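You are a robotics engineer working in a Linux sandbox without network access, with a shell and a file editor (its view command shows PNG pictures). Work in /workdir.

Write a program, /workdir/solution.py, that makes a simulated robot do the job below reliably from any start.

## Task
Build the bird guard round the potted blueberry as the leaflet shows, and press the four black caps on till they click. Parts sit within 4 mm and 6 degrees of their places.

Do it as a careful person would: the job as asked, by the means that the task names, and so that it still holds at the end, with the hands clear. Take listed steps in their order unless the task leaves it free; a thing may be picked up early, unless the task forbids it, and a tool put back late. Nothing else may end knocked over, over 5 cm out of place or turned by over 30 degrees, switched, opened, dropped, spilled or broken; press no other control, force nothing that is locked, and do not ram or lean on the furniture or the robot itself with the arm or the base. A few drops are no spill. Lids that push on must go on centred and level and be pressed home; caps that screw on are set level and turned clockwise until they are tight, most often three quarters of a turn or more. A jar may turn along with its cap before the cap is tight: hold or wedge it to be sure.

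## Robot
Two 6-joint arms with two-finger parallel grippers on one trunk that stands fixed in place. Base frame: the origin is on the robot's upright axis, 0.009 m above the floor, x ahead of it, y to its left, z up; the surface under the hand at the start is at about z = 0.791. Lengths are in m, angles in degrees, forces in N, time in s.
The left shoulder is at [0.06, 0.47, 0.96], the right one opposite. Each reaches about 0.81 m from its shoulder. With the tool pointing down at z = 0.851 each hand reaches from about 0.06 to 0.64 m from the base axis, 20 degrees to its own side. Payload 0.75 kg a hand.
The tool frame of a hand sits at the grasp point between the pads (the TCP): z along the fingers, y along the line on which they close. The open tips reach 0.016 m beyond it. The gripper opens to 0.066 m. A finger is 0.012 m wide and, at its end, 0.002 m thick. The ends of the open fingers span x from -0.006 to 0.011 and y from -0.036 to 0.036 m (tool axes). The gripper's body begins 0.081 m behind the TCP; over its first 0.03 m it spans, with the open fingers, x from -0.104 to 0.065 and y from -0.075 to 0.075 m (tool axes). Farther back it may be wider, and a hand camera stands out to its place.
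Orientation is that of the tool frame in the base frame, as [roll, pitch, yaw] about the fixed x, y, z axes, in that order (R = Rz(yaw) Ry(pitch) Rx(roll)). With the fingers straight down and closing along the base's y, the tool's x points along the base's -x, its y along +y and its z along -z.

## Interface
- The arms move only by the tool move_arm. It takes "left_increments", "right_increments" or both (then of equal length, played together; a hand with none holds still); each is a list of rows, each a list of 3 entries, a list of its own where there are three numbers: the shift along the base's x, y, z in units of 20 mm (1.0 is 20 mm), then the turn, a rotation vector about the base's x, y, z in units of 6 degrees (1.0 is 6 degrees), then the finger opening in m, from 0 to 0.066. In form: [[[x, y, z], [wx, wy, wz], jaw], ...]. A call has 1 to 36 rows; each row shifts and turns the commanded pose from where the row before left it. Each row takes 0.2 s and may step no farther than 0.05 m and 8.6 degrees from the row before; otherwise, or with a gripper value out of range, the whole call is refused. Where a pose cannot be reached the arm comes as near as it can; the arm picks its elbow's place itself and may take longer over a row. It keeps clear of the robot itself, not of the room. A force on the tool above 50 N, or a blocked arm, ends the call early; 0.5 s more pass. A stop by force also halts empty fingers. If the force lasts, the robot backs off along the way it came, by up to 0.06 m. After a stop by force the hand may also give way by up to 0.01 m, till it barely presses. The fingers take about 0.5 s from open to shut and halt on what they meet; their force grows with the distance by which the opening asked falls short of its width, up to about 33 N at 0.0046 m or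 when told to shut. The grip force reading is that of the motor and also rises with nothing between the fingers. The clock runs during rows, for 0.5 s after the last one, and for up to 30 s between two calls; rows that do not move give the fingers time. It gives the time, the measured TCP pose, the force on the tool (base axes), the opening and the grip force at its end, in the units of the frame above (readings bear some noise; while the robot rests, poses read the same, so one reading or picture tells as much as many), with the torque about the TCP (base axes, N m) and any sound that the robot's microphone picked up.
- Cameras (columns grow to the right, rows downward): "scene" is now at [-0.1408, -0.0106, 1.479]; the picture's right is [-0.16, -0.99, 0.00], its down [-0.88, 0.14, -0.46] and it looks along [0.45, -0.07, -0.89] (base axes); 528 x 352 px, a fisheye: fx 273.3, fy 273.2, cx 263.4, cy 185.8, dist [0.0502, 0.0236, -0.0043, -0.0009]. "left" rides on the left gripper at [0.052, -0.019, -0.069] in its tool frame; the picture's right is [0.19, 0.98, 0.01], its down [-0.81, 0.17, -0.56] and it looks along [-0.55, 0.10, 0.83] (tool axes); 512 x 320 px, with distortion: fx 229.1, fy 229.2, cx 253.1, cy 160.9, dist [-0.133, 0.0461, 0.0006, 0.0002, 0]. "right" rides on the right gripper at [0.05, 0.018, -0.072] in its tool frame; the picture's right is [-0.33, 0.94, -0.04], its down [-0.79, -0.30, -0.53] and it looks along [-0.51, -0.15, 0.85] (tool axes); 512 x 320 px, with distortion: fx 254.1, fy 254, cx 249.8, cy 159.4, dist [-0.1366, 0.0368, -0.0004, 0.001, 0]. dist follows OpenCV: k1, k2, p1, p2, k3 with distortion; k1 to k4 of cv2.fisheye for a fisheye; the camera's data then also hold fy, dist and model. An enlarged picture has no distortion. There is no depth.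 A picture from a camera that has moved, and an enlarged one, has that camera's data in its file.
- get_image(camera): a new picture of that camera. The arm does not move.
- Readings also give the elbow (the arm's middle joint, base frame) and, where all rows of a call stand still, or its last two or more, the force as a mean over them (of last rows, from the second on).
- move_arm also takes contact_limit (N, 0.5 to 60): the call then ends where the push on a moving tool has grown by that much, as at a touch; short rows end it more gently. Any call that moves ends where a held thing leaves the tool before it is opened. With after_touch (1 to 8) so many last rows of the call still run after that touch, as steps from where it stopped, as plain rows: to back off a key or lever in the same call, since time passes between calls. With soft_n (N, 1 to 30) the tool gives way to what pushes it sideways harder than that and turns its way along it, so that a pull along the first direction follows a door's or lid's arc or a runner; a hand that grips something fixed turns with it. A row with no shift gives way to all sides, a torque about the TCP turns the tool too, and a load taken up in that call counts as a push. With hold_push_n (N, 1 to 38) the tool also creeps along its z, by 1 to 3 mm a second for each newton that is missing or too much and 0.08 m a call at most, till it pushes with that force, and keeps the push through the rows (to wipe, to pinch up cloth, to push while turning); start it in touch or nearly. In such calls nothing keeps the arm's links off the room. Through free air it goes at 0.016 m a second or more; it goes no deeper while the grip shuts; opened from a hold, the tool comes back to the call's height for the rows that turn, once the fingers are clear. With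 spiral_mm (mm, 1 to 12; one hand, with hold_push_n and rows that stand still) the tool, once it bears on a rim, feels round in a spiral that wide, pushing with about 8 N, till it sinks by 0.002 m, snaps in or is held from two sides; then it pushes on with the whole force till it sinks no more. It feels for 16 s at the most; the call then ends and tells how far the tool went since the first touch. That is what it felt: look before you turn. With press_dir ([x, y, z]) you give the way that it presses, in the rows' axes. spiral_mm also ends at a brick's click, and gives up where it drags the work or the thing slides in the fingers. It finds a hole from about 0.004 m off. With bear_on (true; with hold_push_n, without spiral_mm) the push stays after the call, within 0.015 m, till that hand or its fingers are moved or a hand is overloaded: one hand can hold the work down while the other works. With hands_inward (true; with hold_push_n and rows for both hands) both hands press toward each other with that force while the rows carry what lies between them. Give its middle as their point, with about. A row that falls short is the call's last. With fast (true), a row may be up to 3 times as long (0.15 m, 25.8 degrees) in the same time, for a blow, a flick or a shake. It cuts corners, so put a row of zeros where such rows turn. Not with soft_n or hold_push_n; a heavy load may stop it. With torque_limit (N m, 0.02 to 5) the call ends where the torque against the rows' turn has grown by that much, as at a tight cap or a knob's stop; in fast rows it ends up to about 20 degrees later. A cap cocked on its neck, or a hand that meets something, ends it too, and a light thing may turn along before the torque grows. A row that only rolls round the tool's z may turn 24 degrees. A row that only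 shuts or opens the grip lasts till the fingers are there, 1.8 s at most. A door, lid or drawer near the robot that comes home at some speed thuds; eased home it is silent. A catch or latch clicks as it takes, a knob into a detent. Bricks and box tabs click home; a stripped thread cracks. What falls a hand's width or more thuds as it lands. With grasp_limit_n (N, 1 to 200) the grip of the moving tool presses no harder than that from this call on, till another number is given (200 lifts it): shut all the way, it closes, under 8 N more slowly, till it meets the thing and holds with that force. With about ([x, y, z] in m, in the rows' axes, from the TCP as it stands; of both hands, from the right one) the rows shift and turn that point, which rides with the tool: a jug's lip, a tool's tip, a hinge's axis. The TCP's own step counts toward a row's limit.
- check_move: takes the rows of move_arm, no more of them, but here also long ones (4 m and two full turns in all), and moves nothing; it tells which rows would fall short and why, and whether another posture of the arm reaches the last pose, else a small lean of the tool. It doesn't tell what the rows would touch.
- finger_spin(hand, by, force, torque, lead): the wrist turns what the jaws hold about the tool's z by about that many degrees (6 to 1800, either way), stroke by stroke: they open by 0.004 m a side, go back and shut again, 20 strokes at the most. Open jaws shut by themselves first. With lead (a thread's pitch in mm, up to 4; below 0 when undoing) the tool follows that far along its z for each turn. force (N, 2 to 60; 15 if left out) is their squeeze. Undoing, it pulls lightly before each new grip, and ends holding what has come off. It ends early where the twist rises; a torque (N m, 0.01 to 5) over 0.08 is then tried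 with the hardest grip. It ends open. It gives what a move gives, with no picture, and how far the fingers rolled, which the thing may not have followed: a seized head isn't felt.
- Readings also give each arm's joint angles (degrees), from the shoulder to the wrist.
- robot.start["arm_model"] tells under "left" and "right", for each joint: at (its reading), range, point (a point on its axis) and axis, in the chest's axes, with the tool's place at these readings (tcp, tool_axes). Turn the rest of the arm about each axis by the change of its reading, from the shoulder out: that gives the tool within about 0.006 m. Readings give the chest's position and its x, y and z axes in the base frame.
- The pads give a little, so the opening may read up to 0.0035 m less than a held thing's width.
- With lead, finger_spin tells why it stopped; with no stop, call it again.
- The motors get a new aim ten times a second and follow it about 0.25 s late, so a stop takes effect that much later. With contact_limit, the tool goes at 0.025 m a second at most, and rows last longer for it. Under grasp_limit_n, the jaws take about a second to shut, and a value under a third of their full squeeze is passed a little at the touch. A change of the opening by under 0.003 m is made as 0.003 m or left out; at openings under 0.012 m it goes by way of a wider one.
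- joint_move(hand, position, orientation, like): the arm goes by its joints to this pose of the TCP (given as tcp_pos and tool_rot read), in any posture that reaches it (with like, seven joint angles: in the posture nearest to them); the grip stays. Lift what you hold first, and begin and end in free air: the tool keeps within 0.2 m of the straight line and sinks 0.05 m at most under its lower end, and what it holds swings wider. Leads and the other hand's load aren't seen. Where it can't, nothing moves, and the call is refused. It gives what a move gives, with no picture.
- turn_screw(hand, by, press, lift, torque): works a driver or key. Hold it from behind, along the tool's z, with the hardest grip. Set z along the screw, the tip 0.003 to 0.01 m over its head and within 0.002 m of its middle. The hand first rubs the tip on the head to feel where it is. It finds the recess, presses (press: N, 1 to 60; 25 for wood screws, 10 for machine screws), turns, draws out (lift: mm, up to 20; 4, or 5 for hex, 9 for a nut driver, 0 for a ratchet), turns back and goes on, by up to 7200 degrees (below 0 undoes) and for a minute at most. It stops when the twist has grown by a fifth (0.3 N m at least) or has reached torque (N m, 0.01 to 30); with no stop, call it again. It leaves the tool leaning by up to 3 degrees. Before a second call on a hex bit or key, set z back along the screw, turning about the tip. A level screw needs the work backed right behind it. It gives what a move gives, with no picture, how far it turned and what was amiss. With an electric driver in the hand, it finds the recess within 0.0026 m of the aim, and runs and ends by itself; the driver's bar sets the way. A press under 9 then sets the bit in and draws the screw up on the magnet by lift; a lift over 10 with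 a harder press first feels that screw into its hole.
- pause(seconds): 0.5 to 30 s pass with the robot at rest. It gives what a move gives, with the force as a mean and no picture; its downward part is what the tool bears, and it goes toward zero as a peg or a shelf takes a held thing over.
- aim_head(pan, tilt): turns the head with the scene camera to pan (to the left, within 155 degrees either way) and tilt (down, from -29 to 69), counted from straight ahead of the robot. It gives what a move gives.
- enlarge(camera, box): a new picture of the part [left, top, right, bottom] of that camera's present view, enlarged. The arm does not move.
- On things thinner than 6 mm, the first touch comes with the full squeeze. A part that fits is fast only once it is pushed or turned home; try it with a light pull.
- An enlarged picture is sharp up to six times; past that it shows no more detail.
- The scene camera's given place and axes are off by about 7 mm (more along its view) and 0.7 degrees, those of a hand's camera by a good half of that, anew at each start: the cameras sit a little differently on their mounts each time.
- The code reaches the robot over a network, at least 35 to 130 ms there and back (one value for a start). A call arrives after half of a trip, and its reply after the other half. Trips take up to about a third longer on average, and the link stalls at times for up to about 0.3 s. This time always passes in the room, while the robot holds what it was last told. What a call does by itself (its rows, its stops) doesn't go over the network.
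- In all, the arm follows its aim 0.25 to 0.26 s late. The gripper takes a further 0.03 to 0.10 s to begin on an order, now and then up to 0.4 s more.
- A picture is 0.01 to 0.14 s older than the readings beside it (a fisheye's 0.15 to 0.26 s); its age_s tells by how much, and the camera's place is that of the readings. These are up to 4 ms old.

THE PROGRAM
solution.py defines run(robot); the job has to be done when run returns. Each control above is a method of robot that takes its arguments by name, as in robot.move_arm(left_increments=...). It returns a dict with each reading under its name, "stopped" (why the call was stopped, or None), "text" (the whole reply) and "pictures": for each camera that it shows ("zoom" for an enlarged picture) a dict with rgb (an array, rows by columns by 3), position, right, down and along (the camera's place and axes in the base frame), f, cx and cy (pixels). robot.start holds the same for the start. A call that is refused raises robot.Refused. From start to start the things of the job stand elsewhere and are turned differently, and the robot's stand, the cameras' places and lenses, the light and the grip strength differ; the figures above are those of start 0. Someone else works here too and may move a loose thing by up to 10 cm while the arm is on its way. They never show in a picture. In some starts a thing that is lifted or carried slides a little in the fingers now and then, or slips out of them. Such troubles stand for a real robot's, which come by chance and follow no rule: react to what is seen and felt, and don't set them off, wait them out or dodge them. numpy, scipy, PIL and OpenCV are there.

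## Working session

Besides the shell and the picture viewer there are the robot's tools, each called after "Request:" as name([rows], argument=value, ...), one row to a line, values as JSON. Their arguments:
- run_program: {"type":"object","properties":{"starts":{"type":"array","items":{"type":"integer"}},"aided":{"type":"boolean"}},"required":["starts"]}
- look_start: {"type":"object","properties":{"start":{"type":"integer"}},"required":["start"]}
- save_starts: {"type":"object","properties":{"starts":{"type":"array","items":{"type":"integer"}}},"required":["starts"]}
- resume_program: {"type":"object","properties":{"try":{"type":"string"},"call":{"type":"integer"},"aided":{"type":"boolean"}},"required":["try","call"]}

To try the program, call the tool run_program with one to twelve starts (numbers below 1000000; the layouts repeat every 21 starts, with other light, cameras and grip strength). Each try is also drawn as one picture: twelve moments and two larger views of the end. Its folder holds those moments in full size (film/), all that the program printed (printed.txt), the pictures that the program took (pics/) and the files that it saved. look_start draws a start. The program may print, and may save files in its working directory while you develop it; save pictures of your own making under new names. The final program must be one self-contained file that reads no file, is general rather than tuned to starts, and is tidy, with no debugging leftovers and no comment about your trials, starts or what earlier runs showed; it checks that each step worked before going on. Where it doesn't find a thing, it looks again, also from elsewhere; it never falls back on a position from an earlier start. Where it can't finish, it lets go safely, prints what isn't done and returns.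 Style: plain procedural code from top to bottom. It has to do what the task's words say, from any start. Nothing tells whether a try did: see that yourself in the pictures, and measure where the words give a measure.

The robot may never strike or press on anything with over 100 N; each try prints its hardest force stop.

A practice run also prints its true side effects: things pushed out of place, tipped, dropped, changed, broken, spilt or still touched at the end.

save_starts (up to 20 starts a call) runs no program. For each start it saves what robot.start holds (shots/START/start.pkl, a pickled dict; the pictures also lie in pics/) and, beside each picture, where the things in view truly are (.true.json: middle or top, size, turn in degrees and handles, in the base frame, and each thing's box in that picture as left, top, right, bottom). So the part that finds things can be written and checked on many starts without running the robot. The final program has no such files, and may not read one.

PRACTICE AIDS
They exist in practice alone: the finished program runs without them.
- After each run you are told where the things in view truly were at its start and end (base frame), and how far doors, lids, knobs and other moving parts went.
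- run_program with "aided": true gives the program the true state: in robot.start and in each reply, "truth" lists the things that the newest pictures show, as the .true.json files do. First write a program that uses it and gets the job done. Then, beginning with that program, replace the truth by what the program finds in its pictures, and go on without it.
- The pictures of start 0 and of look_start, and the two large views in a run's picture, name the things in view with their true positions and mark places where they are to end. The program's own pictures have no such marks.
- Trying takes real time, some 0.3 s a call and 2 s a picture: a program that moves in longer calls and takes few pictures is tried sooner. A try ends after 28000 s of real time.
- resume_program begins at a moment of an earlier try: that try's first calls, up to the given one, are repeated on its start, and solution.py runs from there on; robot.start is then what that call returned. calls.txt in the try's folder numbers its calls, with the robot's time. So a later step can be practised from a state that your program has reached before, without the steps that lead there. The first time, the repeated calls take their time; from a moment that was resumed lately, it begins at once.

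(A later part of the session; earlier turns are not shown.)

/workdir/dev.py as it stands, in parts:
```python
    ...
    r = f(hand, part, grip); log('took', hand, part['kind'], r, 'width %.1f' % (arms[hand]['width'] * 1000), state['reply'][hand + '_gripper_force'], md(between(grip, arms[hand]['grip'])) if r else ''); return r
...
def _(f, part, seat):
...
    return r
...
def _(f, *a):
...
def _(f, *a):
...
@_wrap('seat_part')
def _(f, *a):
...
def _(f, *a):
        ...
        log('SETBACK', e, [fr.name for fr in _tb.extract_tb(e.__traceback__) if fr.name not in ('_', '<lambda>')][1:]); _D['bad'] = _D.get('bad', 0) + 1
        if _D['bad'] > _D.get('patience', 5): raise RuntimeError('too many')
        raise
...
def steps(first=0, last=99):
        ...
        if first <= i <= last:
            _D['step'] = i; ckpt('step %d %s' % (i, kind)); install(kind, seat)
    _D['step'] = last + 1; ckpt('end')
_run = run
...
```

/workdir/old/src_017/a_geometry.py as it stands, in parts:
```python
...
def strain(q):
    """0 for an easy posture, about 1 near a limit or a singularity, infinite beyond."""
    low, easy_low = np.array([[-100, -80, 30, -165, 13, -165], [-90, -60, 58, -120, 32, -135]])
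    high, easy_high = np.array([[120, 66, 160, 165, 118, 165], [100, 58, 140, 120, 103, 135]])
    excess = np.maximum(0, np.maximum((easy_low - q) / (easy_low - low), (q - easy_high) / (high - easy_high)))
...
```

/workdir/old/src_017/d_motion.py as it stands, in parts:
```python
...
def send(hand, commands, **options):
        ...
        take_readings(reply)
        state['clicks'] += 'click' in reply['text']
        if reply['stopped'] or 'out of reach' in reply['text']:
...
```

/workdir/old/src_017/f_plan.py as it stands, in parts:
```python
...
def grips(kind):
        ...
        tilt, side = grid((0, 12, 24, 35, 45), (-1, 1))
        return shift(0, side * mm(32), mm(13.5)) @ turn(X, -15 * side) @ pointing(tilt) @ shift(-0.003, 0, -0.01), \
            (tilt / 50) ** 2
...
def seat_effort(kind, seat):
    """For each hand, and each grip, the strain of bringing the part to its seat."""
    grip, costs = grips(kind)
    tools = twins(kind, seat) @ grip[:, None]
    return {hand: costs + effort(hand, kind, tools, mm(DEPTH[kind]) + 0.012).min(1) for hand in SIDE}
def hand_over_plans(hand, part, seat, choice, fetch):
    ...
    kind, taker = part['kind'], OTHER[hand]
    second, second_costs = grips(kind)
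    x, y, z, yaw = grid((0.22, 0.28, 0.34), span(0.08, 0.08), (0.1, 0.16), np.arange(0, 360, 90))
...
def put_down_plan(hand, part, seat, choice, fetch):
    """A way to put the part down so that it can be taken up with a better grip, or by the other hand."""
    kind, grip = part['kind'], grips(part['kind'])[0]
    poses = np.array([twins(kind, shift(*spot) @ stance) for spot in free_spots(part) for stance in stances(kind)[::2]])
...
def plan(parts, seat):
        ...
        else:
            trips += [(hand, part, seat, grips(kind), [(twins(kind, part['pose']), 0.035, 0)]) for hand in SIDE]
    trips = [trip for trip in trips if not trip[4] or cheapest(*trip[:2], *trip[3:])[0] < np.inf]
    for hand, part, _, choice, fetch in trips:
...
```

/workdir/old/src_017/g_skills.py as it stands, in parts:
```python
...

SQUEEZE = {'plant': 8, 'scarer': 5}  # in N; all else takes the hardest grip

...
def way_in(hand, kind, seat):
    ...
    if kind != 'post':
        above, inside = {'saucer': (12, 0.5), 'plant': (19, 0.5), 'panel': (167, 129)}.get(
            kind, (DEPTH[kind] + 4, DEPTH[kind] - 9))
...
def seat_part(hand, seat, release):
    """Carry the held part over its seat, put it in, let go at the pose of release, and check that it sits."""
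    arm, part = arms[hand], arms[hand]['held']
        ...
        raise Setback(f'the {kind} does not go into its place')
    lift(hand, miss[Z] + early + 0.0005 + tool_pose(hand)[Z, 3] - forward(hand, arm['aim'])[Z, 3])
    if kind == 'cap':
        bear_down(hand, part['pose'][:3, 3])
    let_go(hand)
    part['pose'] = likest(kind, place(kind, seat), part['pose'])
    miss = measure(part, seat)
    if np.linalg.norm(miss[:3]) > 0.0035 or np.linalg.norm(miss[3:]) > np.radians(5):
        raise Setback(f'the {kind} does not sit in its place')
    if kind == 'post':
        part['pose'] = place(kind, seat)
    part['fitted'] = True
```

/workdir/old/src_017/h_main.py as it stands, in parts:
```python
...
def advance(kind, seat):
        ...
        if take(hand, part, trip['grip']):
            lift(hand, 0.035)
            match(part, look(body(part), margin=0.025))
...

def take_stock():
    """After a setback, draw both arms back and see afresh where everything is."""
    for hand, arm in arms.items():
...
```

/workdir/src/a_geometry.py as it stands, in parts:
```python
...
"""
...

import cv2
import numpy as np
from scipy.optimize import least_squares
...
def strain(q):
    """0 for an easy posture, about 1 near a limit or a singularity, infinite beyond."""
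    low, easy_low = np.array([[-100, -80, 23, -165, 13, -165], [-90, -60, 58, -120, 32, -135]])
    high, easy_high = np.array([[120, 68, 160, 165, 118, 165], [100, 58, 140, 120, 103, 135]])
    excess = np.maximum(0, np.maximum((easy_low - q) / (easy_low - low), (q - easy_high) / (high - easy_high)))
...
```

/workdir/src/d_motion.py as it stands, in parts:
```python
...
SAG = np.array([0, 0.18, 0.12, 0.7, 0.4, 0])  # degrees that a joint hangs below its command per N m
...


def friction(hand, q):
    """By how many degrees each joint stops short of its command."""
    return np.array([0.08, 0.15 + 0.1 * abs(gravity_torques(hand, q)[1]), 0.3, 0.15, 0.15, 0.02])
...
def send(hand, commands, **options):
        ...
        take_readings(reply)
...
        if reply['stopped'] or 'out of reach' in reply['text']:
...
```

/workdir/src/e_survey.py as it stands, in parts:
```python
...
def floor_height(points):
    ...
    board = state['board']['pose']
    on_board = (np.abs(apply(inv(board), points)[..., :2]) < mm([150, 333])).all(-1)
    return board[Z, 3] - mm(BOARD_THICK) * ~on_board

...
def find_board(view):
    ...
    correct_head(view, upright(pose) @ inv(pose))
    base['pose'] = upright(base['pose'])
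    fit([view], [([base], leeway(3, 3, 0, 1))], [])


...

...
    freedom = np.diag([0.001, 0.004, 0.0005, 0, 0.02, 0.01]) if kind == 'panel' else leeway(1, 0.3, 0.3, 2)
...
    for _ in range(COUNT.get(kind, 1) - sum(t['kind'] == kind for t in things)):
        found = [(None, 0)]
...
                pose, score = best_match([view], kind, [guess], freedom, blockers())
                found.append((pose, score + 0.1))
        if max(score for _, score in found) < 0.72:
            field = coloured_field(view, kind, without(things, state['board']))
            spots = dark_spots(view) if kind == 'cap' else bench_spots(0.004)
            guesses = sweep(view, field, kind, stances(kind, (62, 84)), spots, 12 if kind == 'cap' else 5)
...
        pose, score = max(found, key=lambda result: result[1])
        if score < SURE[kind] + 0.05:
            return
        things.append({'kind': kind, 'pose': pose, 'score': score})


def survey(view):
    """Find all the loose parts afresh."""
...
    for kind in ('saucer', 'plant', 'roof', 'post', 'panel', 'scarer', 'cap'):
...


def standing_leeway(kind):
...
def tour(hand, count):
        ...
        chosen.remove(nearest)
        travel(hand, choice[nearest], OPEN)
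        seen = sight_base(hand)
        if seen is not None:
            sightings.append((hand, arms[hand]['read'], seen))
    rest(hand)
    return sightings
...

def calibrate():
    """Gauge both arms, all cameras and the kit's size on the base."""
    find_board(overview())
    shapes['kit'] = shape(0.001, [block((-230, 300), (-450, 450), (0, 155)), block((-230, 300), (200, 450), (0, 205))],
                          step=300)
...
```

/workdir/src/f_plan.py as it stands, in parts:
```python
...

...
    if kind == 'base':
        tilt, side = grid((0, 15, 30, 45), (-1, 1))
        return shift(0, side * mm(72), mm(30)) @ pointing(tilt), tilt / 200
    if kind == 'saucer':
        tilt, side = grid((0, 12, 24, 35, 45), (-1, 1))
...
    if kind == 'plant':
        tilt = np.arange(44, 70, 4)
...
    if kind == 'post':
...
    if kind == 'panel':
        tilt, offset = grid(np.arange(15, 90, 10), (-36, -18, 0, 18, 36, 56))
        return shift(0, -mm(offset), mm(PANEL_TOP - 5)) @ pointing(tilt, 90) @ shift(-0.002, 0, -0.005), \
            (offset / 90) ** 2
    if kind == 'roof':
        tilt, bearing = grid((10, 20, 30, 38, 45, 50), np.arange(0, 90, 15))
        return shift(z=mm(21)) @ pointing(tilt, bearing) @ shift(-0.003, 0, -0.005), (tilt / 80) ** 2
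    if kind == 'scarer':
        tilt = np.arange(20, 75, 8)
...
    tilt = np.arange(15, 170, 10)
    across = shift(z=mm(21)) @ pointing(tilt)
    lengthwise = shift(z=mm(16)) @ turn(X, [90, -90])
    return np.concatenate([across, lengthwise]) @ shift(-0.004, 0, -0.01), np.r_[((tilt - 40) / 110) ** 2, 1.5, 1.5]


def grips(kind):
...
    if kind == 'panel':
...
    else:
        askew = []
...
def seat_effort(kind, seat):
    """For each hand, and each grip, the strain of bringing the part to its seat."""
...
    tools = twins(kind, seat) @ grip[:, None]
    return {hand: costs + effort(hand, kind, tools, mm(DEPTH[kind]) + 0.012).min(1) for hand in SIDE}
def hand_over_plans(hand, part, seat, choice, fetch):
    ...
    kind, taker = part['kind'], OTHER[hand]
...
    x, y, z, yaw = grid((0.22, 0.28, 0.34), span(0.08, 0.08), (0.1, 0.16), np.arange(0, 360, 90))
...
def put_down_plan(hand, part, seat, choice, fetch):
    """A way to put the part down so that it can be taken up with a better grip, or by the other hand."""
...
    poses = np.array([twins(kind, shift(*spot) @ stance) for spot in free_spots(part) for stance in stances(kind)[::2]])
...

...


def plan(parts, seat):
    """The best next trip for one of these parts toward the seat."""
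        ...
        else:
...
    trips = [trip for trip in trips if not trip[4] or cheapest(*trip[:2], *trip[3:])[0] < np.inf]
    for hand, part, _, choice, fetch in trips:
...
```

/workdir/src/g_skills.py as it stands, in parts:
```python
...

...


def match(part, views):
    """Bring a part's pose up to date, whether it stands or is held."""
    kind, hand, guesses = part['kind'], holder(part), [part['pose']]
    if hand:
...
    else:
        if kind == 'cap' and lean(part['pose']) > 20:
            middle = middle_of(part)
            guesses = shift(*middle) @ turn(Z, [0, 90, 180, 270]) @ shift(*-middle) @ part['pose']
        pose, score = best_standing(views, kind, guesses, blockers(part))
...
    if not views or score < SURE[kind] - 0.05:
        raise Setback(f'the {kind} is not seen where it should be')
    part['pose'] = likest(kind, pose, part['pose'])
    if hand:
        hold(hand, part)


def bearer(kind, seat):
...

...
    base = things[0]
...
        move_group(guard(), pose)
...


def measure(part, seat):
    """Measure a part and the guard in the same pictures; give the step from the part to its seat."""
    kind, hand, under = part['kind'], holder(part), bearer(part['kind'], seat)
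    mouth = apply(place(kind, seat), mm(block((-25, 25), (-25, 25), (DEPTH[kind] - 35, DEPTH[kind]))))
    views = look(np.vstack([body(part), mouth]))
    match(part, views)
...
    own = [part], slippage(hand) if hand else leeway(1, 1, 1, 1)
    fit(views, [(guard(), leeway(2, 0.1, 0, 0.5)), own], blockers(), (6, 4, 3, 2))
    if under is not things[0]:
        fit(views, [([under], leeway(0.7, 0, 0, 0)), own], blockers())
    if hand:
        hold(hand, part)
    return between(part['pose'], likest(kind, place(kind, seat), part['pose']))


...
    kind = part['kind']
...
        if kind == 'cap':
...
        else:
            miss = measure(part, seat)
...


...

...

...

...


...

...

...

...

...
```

View /workdir/runs/017_start16/o/0352_survey.jpg

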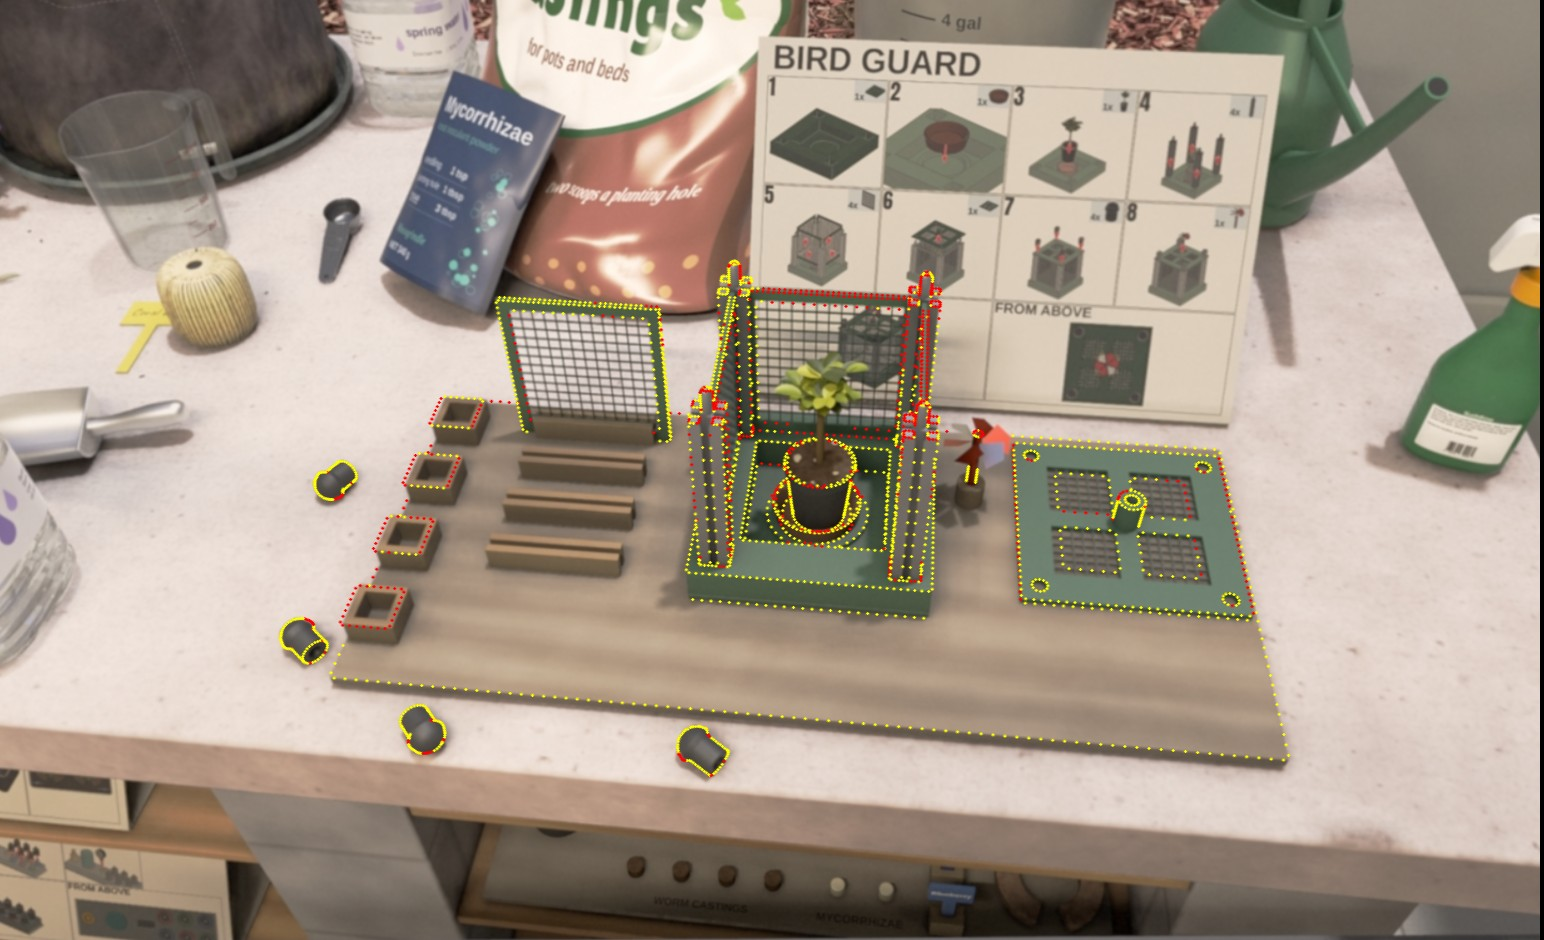

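```bash
cd /workdir && cp -r src old/src_017
python3 - <<'EOF'
from ed import *
rep("state['clicks'] += 'click' in reply['text']","state['clicks'] += any(sound in str(reply.get('heard')) for sound in ('click', 'snap'))")
rep("""per N m


GIVE = np.array([0, 0.21, 0.22, 0.7, 0.5, 0])
""","""per N m
GIVE = np.array([0, 0.21, 0.22, 0.7, 0.5, 0])  # and that its command must lead it per N m of a push
""")
rep("[[-100, -80, 30, -165, 13, -165], [-90, -60, 58,","[[-100, -80, 23, -165, 13, -165], [-90, -60, 58,")
rep("[[120, 66, 160,","[[120, 68, 160,")
rep("SQUEEZE = {'plant': 8, 'scarer': 5}","SQUEEZE = {'saucer': 14, 'plant': 8, 'scarer': 5}")
rep("side * mm(32), mm(13.5))","side * mm(32.3), mm(14.5))")
fn('grips','''
def square_grips(kind):
    """Tool poses in the part's frame that close squarely on it, each with a cost."""
    if kind == 'base':
        tilt, side = grid((0, 15, 30, 45), (-1, 1))
        return shift(0, side * mm(72), mm(30)) @ pointing(tilt), tilt / 200
    if kind == 'saucer':
        tilt, side = grid((0, 12, 24, 35, 45), (-1, 1))
        wall = shift(0, side * mm(32.3), mm(14.5)) @ turn(X, -15 * side)
        return wall @ pointing(tilt) @ shift(-0.003, 0, -0.01), (tilt / 50) ** 2
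    if kind == 'plant':
        tilt = np.arange(44, 70, 4)
        return shift(z=mm(53)) @ pointing(tilt), 0.0 * tilt
    if kind == 'post':
        tilt, height, back = grid((25, 35, 45, 55, 65, 75), (75, 100, 125, 155), (0, 0.009))
        return shift(z=mm(height)) @ pointing(tilt) @ shift(z=-back), height / 400 + 100 * back
    if kind == 'panel':
        tilt, offset = grid(np.arange(15, 90, 10), (-36, -18, 0, 18, 36, 56))
        return shift(0, -mm(offset), mm(PANEL_TOP - 5)) @ pointing(tilt, 90) @ shift(-0.002, 0, -0.005), \\
            (offset / 90) ** 2
    if kind == 'roof':
        tilt, bearing = grid((10, 20, 30, 38, 45, 50), np.arange(0, 90, 15))
        return shift(z=mm(21)) @ pointing(tilt, bearing) @ shift(-0.003, 0, -0.005), (tilt / 80) ** 2
    if kind == 'scarer':
        tilt = np.arange(20, 75, 8)
        return shift(z=mm(66)) @ pointing(tilt) @ shift(-0.003, 0, -0.002), 0.0 * tilt
    tilt = np.arange(15, 170, 10)
    across = shift(z=mm(21)) @ pointing(tilt)
    lengthwise = shift(z=mm(16)) @ turn(X, [90, -90])
    return np.concatenate([across, lengthwise]) @ shift(-0.004, 0, -0.01), np.r_[((tilt - 40) / 110) ** 2, 1.5, 1.5]


def grips(kind):
    """The square grips and, at a higher cost, askew ones for a panel or cap that is hard to get at."""
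    square, costs = square_grips(kind)
    if kind == 'panel':
        askew = [square @ turn(X, angle) for angle in (-6, 6)]
    elif kind == 'cap':
        knob = shift(z=mm(21))
        askew = [knob @ turn(X, angle) @ inv(knob) @ square[:-2] for angle in (-30, -15, 15, 30)]
    else:
        askew = []
    return np.concatenate([square, *askew]), np.concatenate([costs] + [costs[:len(a)] + 2.5 for a in askew])
''')
rep("""    grip, costs = grips(kind)
    tools = twins(kind, seat)""","""    grip, costs = square_grips(kind)
    tools = twins(kind, seat)""")
rep("second, second_costs = grips(kind)","second, second_costs = square_grips(kind)")
rep("kind, grip = part['kind'], grips(part['kind'])[0]","kind, grip = part['kind'], square_grips(part['kind'])[0]")
rep("""            trips += [(hand, part, seat, grips(kind), [(twins(kind, part['pose']), 0.035, 0)]) for hand in SIDE]
""","""            fetch = twins(kind, part['pose']), headroom(part, seat), 0
            trips += [(hand, part, seat, grips(kind), [fetch]) for hand in SIDE]
""")
rep("def plan(parts, seat):",'''def headroom(part, seat):
    """How far a part has to be lifted to be free."""
    miss = seat[:3, 3] - part['pose'][:3, 3]
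    return max(0.035, (miss[Z] + mm(DEPTH[part['kind']]) + 0.012) * (np.linalg.norm(miss[:2]) < 0.025))


def plan(parts, seat):''')
fn('match','''
def match_held(hand, views):
    """The best match for a held part; if that is poor, it may have turned far in the fingers."""
    part, tool = arms[hand]['held'], tool_pose(hand)
    kind, hiding = part['kind'], blockers(part)
    pose, score = best_match(views, kind, [part['pose']], slippage(hand), hiding, tool[:3, 3])
    if score < SURE[kind] + 0.1:
        swing, skew = grid(span(45, 15), span(30, 30) if kind == 'cap' else [0])
        guesses = tool @ turn(Z, skew) @ turn(Y, swing) @ inv(tool) @ part['pose']
        turned, better = best_match(views, kind, guesses, slippage(hand) * np.c_[[2, 2, 2, 4, 2, 4]], hiding, tool[:3, 3])
        if better > score + 0.06:
            return turned, better
    return pose, score


def match(part, views):
    """Bring a part's pose up to date, whether it stands or is held."""
    kind, hand, guesses = part['kind'], holder(part), [part['pose']]
    if hand:
        pose, score = match_held(hand, views)
    else:
        if kind == 'cap' and lean(part['pose']) > 20:
            middle = middle_of(part)
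            guesses = shift(*middle) @ turn(Z, [0, 90, 180, 270]) @ shift(*-middle) @ part['pose']
        pose, score = best_standing(views, kind, guesses, blockers(part))
        if kind not in ('base', 'cap'):
            cocked, better = best_match(views, kind, guesses, leeway(4, 4, 3, 3), blockers(part))
            if better > score + 0.04:
                pose, score = cocked, better
    if not views or score < SURE[kind] - 0.05:
        raise Setback(f'the {kind} is not seen where it should be')
    part['pose'] = likest(kind, pose, part['pose'])
    if hand:
        hold(hand, part)
''')
fn('measure','''
def follow_guard(views):
    """Follow the guard if it has been pushed a little; say whether its base was seen well."""
    base = things[0]
    pose, score = best_match(views, 'base', [base['pose']], leeway(5, 0, 0, 1.5), blockers(base))
    if score > SURE['base'] and np.abs(body(base) - body({'kind': 'base', 'pose': pose})).max() > 0.0025:
        move_group(guard(), pose)
    return score > SURE['base']


def measure(part, seat):
    """Measure a part and the guard in the same pictures; give the step from the part to its seat."""
    kind, hand, under = part['kind'], holder(part), bearer(part['kind'], seat)
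    mouth = apply(place(kind, seat), mm(block((-25, 25), (-25, 25), (DEPTH[kind] - 35, DEPTH[kind]))))
    views = look(np.vstack([body(part), mouth]))
    match(part, views)
    follow_guard(views if under is things[0] else look(body(things[0]), ['scene']))
    own = [part], slippage(hand) if hand else leeway(1, 1, 1, 1)
    fit(views, [(guard(), leeway(2, 0.1, 0, 0.5)), own], blockers(), (6, 4, 3, 2))
    if under is not things[0]:
        fit(views, [([under], leeway(0.7, 0, 0, 0)), own], blockers())
    if hand:
        hold(hand, part)
    return between(part['pose'], likest(kind, place(kind, seat), part['pose']))


def sits(part, seat):
    """Check whether a part that no hand holds is in this seat, and if so count it to the guard."""
    kind = part['kind']
    if not holder(part) and np.linalg.norm((part['pose'] - place(kind, seat))[:3, 3]) < 0.01:
        if kind == 'cap':
            part['fitted'] = part.get('clicked')
        else:
            miss = measure(part, seat)
            part['fitted'] = np.linalg.norm(miss[:3]) < 0.0035 and np.linalg.norm(miss[3:]) < np.radians(4.5)
        if part['fitted'] and kind == 'post':
            part['pose'] = place(kind, seat)
    return part.get('fitted')
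''')
fn('bear_down','''
def bear_down(hand, point):
    """Push straight down at this point, harder and harder, till something clicks. Say whether it did."""
    arm, clicks = arms[hand], state['clicks']
    joints, axes = joint_axes(hand, arm['q'])
    slack, per_newton = arm['command'], -GIVE * np.cross(axes, point - joints)[:, Z]
    with suppress(Setback):
        for force in (8, 14, 20, 25, 30, 34, 38, 42, 46, 50):
            send(hand, [slack + f * per_newton for f in (force - 3, force, force)])
            if state['clicks'] > clicks:
                break
    send(hand, np.linspace(arm['command'], resting_command(hand), 4)[1:])
    return state['clicks'] > clicks
''')
rep("import cv2\n","from contextlib import suppress\n\nimport cv2\n")
rep('''put it in, let go at the pose of release, and check that it sits."""''','''put it in, and let go at the pose of release."""''')
rep('''    lift(hand, miss[Z] + early + 0.0005 + tool_pose(hand)[Z, 3] - forward(hand, arm['aim'])[Z, 3])
    if kind == 'cap':
        bear_down(hand, part['pose'][:3, 3])
    let_go(hand)
    part['pose'] = likest(kind, place(kind, seat), part['pose'])
    miss = measure(part, seat)
    if np.linalg.norm(miss[:3]) > 0.0035 or np.linalg.norm(miss[3:]) > np.radians(5):
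        raise Setback(f'the {kind} does not sit in its place')
    if kind == 'post':
        part['pose'] = place(kind, seat)
    part['fitted'] = True
''','''    if -miss[Z] - early > 0.002:
        lift(hand, miss[Z] + early + 0.001 + tool_pose(hand)[Z, 3] - forward(hand, arm['aim'])[Z, 3])
    part['clicked'] = kind == 'cap' and bear_down(hand, part['pose'][:3, 3])
    part['pose'] = likest(kind, place(kind, seat), part['pose'])
    let_go(hand)
''')
rep("{'saucer': (12, 0.5), 'plant': (19, 0.5),","{'saucer': (12, 1), 'plant': (19, 0.5),")
rep('''    parts = [part for part in loose(kind) if holder(part)] or loose(kind)
''','''    if any(sits(part, seat) for part in loose(kind)):
        return True
    parts = [part for part in loose(kind) if holder(part)] or loose(kind)
''')
rep("lift(hand, 0.035)","lift(hand, headroom(part, place(kind, seat)))")
rep('''trip['poses'][-1])
    return part.get('fitted')''','''trip['poses'][-1])
    return False''')
fn('find_parts','''
def find_parts(view, kind, former=()):
    """Find the loose parts of a kind: where they were, in the board's holders, or anywhere on the bench."""
    freedom = np.diag([0.001, 0.004, 0.0005, 0, 0.02, 0.01]) if kind == 'panel' else leeway(1, 0.3, 0.3, 2)
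    likely = [*former] + [state['board']['pose'] @ shift(mm(x), mm(y)) for x, y in HOLDERS.get(kind, [])]
    for _ in range(COUNT.get(kind, 1) - sum(t['kind'] == kind for t in things)):
        found = [(None, 0)]
        for guess in likely:
            if has_room(kind, guess) and kind != 'cap':
                pose, score = best_match([view], kind, [guess], freedom, blockers())
                found.append((pose, score + 0.1))
        if max(score for _, score in found) < 0.72:
            field = coloured_field(view, kind, without(things, state['board']))
            spots = dark_spots(view) if kind == 'cap' else bench_spots(0.004)
            guesses = sweep(view, field, kind, stances(kind, (62, 84)), spots, 12 if kind == 'cap' else 5)
            found.append(best_standing([view], kind, [g for g in [*former, *guesses] if has_room(kind, g)], blockers()))
        pose, score = max(found, key=lambda result: result[1])
        if score < SURE[kind] + 0.05:
            return
        things.append({'kind': kind, 'pose': pose, 'score': score})
''')
fn('survey','''
def survey(view):
    """Find all the loose parts afresh."""
    former = [t for t in things if not (t.get('fitted') or t.get('clicked') or t is state['board'] or holder(t))]
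    things[:] = without(things, *former)
    for kind in ('saucer', 'plant', 'roof', 'post', 'panel', 'scarer', 'cap'):
        find_parts(view, kind, [t['pose'] for t in former if t['kind'] == kind])
''')
fn('take_stock','''
def take_stock(seat=None):
    """After a setback, draw both arms back and see afresh where everything is."""
    for hand, arm in arms.items():
        if arm['held'] is things[0]:
            let_go(hand)
        if arm['held'] and not gripped(hand):
            things[:] = without(things, arm['held'])
            arm['held'] = None
        with suppress(Setback):
            if arm['held']:
                glide(hand, shift(z=headroom(arm['held'], things[0]['pose'] @ seat)) @ tool_pose(hand))
            else:
                rest(hand)
    view = overview()
    if not follow_guard([view]):
        pose, score = find_base(view)
        if score > SURE['base']:
            pose[Z, 3] = state['board height']
            move_group(guard(), upright(likest('base', pose, things[0]['pose'])))
            follow_guard([view])
    if not any(arm['held'] for arm in arms.values()):
        survey(view)
''')
rep("            take_stock()\n","            take_stock(seat)\n")
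rep("_D.get('patience', 3)","_D.get('patience', 5)")
rep("""@_wrap('seat_part')""","""@_wrap('sits')
def _(f, part, seat):
    n = _D['n']; r = f(part, seat)
    if _D['n'] > n and not r: log('NOT SEATED', part['kind'])
    return r
@_wrap('match_held')
def _(f, *a):
    r = f(*a); _D['score'] = r[1]; return r
@_wrap('best_standing')
def _(f, *a):
    r = f(*a); _D['score'] = r[1]; return r
@_wrap('seat_part')""")
EOF
./mk.sh dev <<'EOF'
def experiment(robot):
    wake(robot); survey(calibrate()); ckpt('surveyed'); move_base(); steps()
EOF
python3 t19.py | tail -2; time python3 t13.py 1 6 7 13 14 18; cat t10.py
```

```text
1923 solution.py
[('left', np.float64(1.1943556593090343)), ('right', inf)]
[('left', np.float64(1.5212498316457848)), ('right', np.float64(0.6986707157936041))]
1 [0.68 0.15 0.81] [218. 124.] yaw -180.0 84 4-23---41245--3223431113
6 [0.63 0.21 0.81] [163. 256.] yaw -163.0 84 0133--2----------22--310
7 [0.69 0.19 0.81] [237. 188.] yaw -91.0 84 123222233133133-22223110
13 [0.67 0.06 0.81] [193. 166.] yaw -4.0 84 ------------------------
14 [0.68 0.13 0.82] [173. 232.] yaw 103.0 84 44--------------223-4442
18 [0.61 0.08 0.82] [167. 162.] yaw 72.0 84 133------43------22-3331
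exec(open('off.py').read())
ims=[];fake_arms()
for n in map(int,sys.argv[1:]):
    T=load(n);v=overview()
    c,z,yaw,k,R,_=frame(n);draw_kit(k/1000);state['board height']=z
    find_board(v);B=things[0]['pose'];correct_head(v,shift(*c,z)@turn(Z,heading(B[:3,0]))@inv(B));s='%d'%n
    state['board']['pose'][Z,3]=z;fit([v],[([state['board']],leeway(2,0,0,.3))],things);t0=time.time();survey(v)
    for t in things[2:]:
        u=min((u for u in T if u['name']==NAME[t['kind']]),key=lambda u:np.linalg.norm(middle_of(t)-u['centre']))
        s+=' %s%d(%d)'%(t['kind'][:2],t['score']*100,1000*np.linalg.norm(middle_of(t)-u['centre']))
        if t['kind']=='cap':
            p=project(v,middle_of(t)).astype(int);w=dict(v,image=v['image'][p[1]-35:p[1]+35,p[0]-35:p[0]+35],centre=v['centre']-p+35);ims.append(overlay(w,[t],things,2,gain=1.8))
    print(s,'%.0fs'%(time.time()-t0))
cv2.imwrite('v/a.png',tile(ims,10))
real	1m8.125s
user	1m6.461s
sys	0m0.107s
```

Request:
save_starts(starts=[34,55,76,35,56,39,60,27,48,22,43,49,29,31,32,38,41])

```text
shots/34: start.pkl, pics/000_scene.true.json, pics/000_right.true.json, pics/000_left.true.json
shots/55: start.pkl, pics/000_scene.true.json, pics/000_right.true.json, pics/000_left.true.json
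shots/76: start.pkl, pics/000_scene.true.json, pics/000_right.true.json, pics/000_left.true.json
shots/35: start.pkl, pics/000_scene.true.json, pics/000_right.true.json, pics/000_left.true.json
shots/56: start.pkl, pics/000_scene.true.json, pics/000_right.true.json, pics/000_left.true.json
shots/39: start.pkl, pics/000_scene.true.json, pics/000_right.true.json, pics/000_left.true.json
shots/60: start.pkl, pics/000_scene.true.json, pics/000_right.true.json, pics/000_left.true.json
shots/27: start.pkl, pics/000_scene.true.json, pics/000_right.true.json, pics/000_left.true.json
shots/48: start.pkl, pics/000_scene.true.json, pics/000_right.true.json, pics/000_left.true.json
shots/22: start.pkl, pics/000_scene.true.json, pics/000_right.true.json, pics/000_left.true.json
shots/43: start.pkl, pics/000_scene.true.json, pics/000_right.true.json, pics/000_left.true.json
shots/49: start.pkl, pics/000_scene.true.json, pics/000_right.true.json, pics/000_left.true.json
start 29: the simulator could not run this start; take another
shots/31: start.pkl, pics/000_scene.true.json, pics/000_right.true.json, pics/000_left.true.json
shots/32: start.pkl, pics/000_scene.true.json, pics/000_right.true.json, pics/000_left.true.json
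start 38: the simulator could not run this start; take another
shots/41: start.pkl, pics/000_scene.true.json, pics/000_right.true.json, pics/000_left.true.json
```

```bash
cd /workdir && cat truth.py; ls shots | sort -n | tr '\n' ' '
```

```text
import json,glob,pickle,numpy as np
def things(n):
    out=[]
    for f in sorted(glob.glob(f'shots/{n}/pics/*true*')):
        j=json.load(open(f)); j=j if isinstance(j,list) else j['things']
        for t in j:
            if 'centre' in t and not any(t['name']==o['name'] and np.allclose(t['centre'],o['centre'],atol=.003) for o in out): out.append(t)
    return out
STARTS=sorted(int(d.split('/')[1]) for d in glob.glob('shots/*/start.pkl'))
def frame(n):
    "base centre, board z, yaw, scale from the posts/roof"
    T=[t for m in STARTS if m%21==n%21 for t in things(m)];g=lambda s:[t for t in T if t['name']==s]
    k=g('grooved post')[0]['size'][2]/.1894; r=g('mesh roof')[0]; s=(g('bird scarer') or [None])[0]
    P=np.array(sorted({tuple(t['centre'][:2]) for t in g('grooved post')})); d=P[-1]-P[0]; yaw=np.arctan2(d[1],d[0]); R=np.array([[np.cos(yaw),-np.sin(yaw)],[np.sin(yaw),np.cos(yaw)]])
    c=(P[0]+P[-1])/2-R@[-.0325,.3145]*k/1.0086
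    return c,g('grooved post')[0]['foot_top_z'][0],np.degrees(yaw),k,R,T
0 1 2 3 4 5 6 7 9 12 13 14 15 16 18 19 21 22 23 24 25 27 30 31 32 33 34 35 36 37 39 40 41 42 43 44 45 46 48 49 55 56 60 76 
```

```bash
cd /workdir && python3 - <<'EOF'
exec(open('truth.py').read())
for L in (13,14,18,6,1,7,10,11,20):
    for n in [m for m in STARTS if m%21==L]:
        T=things(n);b=[t for t in T if t['name']=='guard base'];p=[t for t in T if t['name']=='grooved post']
        print(L,n,b and (b[0]['centre'],b[0]['yaw']),p and p[0]['size'][2],[(t['centre'][:2],t['yaw'],t.get('tilt')) for t in T if t['name']=='post cap' and t['centre'][0]>.57])
EOF
```

```text
13 13 ([0.501, -0.091, 0.824], -96.0) 0.187 []
13 34 [] 0.187 [([0.672, 0.057], -4.0, 84)]
13 55 [] 0.187 []
13 76 [] 0.187 [([0.731, 0.035], -38.0, 84)]
14 14 [] 0.194 [([0.681, 0.128], 103.0, 84)]
14 35 [] 0.194 []
14 56 [] 0.194 [([0.681, 0.124], 119.0, 84)]
18 18 [] 0.191 [([0.613, 0.079], 72.0, 84)]
18 39 [] 0.191 [([0.621, 0.067], 85.0, 84)]
18 60 [] 0.191 [([0.624, 0.084], -46.0, 84)]
6 6 ([0.492, -0.042, 0.831], -92.0) 0.191 [([0.631, 0.299], -133.0, 84)]
6 27 ([0.492, -0.042, 0.831], -92.0) 0.191 [([0.629, 0.212], -163.0, 84)]
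6 48 ([0.492, -0.042, 0.831], -92.0) 0.191 [([0.629, 0.212], -163.0, 84)]
1 1 [] 0.197 []
1 22 [] 0.197 [([0.683, 0.147], -180.0, 84)]
1 43 [] 0.197 [([0.707, 0.153], 20.0, 84)]
7 7 [] 0.196 [([0.629, 0.269], -69.0, 84), ([0.694, 0.191], -91.0, 84)]
7 49 [] 0.196 [([0.63, 0.269], -69.0, 84)]
10 31 [] 0.198 [([0.613, 0.257], -42.0, 84)]
11 32 [] 0.196 []
20 41 [] 0.188 []
```

```bash
cd /workdir
python3 - <<'EOF'
from ed import *
rep('''    take_readings(robot.aim_head(pan=0, tilt=45))
    take_readings(robot.pause(seconds=0.5))
    state['lens']['scene'] = robot.get_image(camera='scene')['pictures']['scene']
''','')
rep("Take the first readings, raise both arms out of the view and turn the head to the bench.","Take the first readings and raise both arms out of the view.")
rep('''def calibrate():
    """Gauge both arms, all cameras and the kit's size on the base."""
    find_board(overview())
''','''def face_board():
    """Turn the head till the base shows on its board."""
    robot = state['robot']
    for pan, tilt in ((0, 45), (-7, 48), (7, 42), (0, 52)):
        robot.aim_head(pan=pan, tilt=tilt)
        take_readings(robot.pause(seconds=0.5))
        state['lens']['scene'] = robot.get_image(camera='scene')['pictures']['scene']
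        with suppress(Setback):
            return find_board(overview())
    raise Setback('the base is nowhere in sight')


def calibrate():
    """Gauge both arms, all cameras and the kit's size on the base."""
''')
rep('''        travel(hand, choice[nearest], OPEN)
        seen = sight_base(hand)
        if seen is not None:
            sightings.append((hand, arms[hand]['read'], seen))
''','''        with suppress(Setback):
            travel(hand, choice[nearest], OPEN)
            seen = sight_base(hand)
            if seen is not None:
                sightings.append((hand, arms[hand]['read'], seen))
''')
fn('move_base','''
def move_base():
    """Slide the base a little if the arms then reach round it better. Say whether that is settled."""
    base, goal = things[0], best_stand()
    grip, costs = grips('base')
    grip, costs = (twins('base', np.eye(4))[:, None] @ grip).reshape(-1, 4, 4), np.tile(costs, 4)
    stops = [(base['pose'][None], 0, 0), (goal[None], 0, 0)]
    cost, g, hand = min((*cheapest(hand, base, (grip, costs), stops)[:2], hand) for hand in SIDE)
    if base.get('slid') or cost == np.inf or np.allclose(goal, base['pose']):
        return True
    if not take(hand, base, grip[g]):
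        return False
    base['slid'] = True
    feel(hand, shift(z=0.001) @ goal @ arms[hand]['grip'], step=0.005)
    let_go(hand)
    base['pose'] = upright(base['pose'])
    base['pose'][Z, 3] = state['board height']
    if not follow_guard(look(body(base), margin=0.03)):
        raise Setback('the base is not where it was slid')
    return True
''')
rep('''    if score > SURE['base'] and np.abs(body(base) - body({'kind': 'base', 'pose': pose})).max() > 0.0025:
        move_group(guard(), pose)
''','''    if score > SURE['base']:
        move_group(guard(), pose)
''')
rep('''        if arm['held'] is things[0]:
            let_go(hand)
''','''        if arm['held'] is things[0]:
            let_go(hand)
            things[0]['pose'] = on_board(things[0]['pose'])
''')
rep('''    base['pose'] = upright(base['pose'])
    base['pose'][Z, 3] = state['board height']
    if not follow''','''    base['pose'] = on_board(base['pose'])
    if not follow''')
rep('''            pose[Z, 3] = state['board height']
            move_group(guard(), upright(likest('base', pose, things[0]['pose'])))''','''            move_group(guard(), on_board(likest('base', pose, things[0]['pose'])))''')
rep('''def follow_guard(views):''','''def on_board(pose):
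    return shift(z=state['board height'] - pose[Z, 3]) @ upright(pose)


def follow_guard(views):''')
rep("    on_board = (np.abs(","    over_board = (np.abs(");rep("* ~on_board","* ~over_board")
fn('install','''
def persevere(step, *arguments):
    """Repeat a step till it says that it is done, and take stock after each setback."""
    for _ in range(20):
        try:
            if step(*arguments):
                return
        except Setback as trouble:
            print(f'Setback: {trouble}.')
            take_stock()
    raise Setback('twenty attempts were not enough')
''')
fn('run','''
def leave_off():
    """Set down what the hands still hold, and draw them back."""
    for hand, arm in arms.items():
        with suppress(Setback):
            if arm['held']:
                lay_aside(hand)
        with suppress(Setback):
            rest(hand)


def run(robot):
    fitted = 0
    try:
        wake(robot)
        face_board()
        survey(calibrate())
        persevere(move_base)
        for kind, state['seat'] in seats():
            persevere(advance, kind, state['seat'])
            fitted += 1
        print('The bird guard is built, and all four caps have clicked.')
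    except (Setback, robot.Refused) as trouble:
        print(f"Stopped, since {trouble}. Not fitted: {', '.join(kind for kind, _ in seats()[fitted:])}.")
    if things:
        leave_off()
''')
rep("def take_stock(seat=None):","def take_stock():");rep("things[0]['pose'] @ seat)) @ tool_pose(hand))","things[0]['pose'] @ state['seat'])) @ tool_pose(hand))")
rep("def line_up(",'''def lay_aside(hand):
    """Set the held part down on the board, whichever way up it is."""
    part = arms[hand]['held']
    resting = shift(*-middle_of(part)[:2], -body(part)[:, Z].min()) @ part['pose']
    poses = (shift(*free_spots(part).T)[:, None] @ turn(Z, np.arange(0, 360, 15)) @ resting).reshape(-1, 4, 4)
    cost, _, poses = cheapest(hand, part, (arms[hand]['grip'][None], np.zeros(1)), [(poses, 0.03, 0)])
    if cost < np.inf:
        put_down(hand, poses[0])


def line_up(''')
rep("ckpt('step %d %s' % (i, kind)); install(kind, seat)","state['seat'] = seat; persevere(advance, kind, seat)")
rep("_D['step'] = i; ","")
rep("_D['step'] = last + 1; ckpt('end')","leave_off(); ckpt('end')")
rep("@_wrap('sits')","""@_wrap('persevere')
def _(f, *a):
    _D['step'] = len(guard()) - 1; ckpt('step %d %s' % (_D['step'], a[1:2])); return f(*a)
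@_wrap('sits')""")
EOF
./mk.sh dev <<'EOF'
def experiment(robot):
    _run(robot); log('END', len(guard()))
EOF
```

```text
1971 solution.py
```

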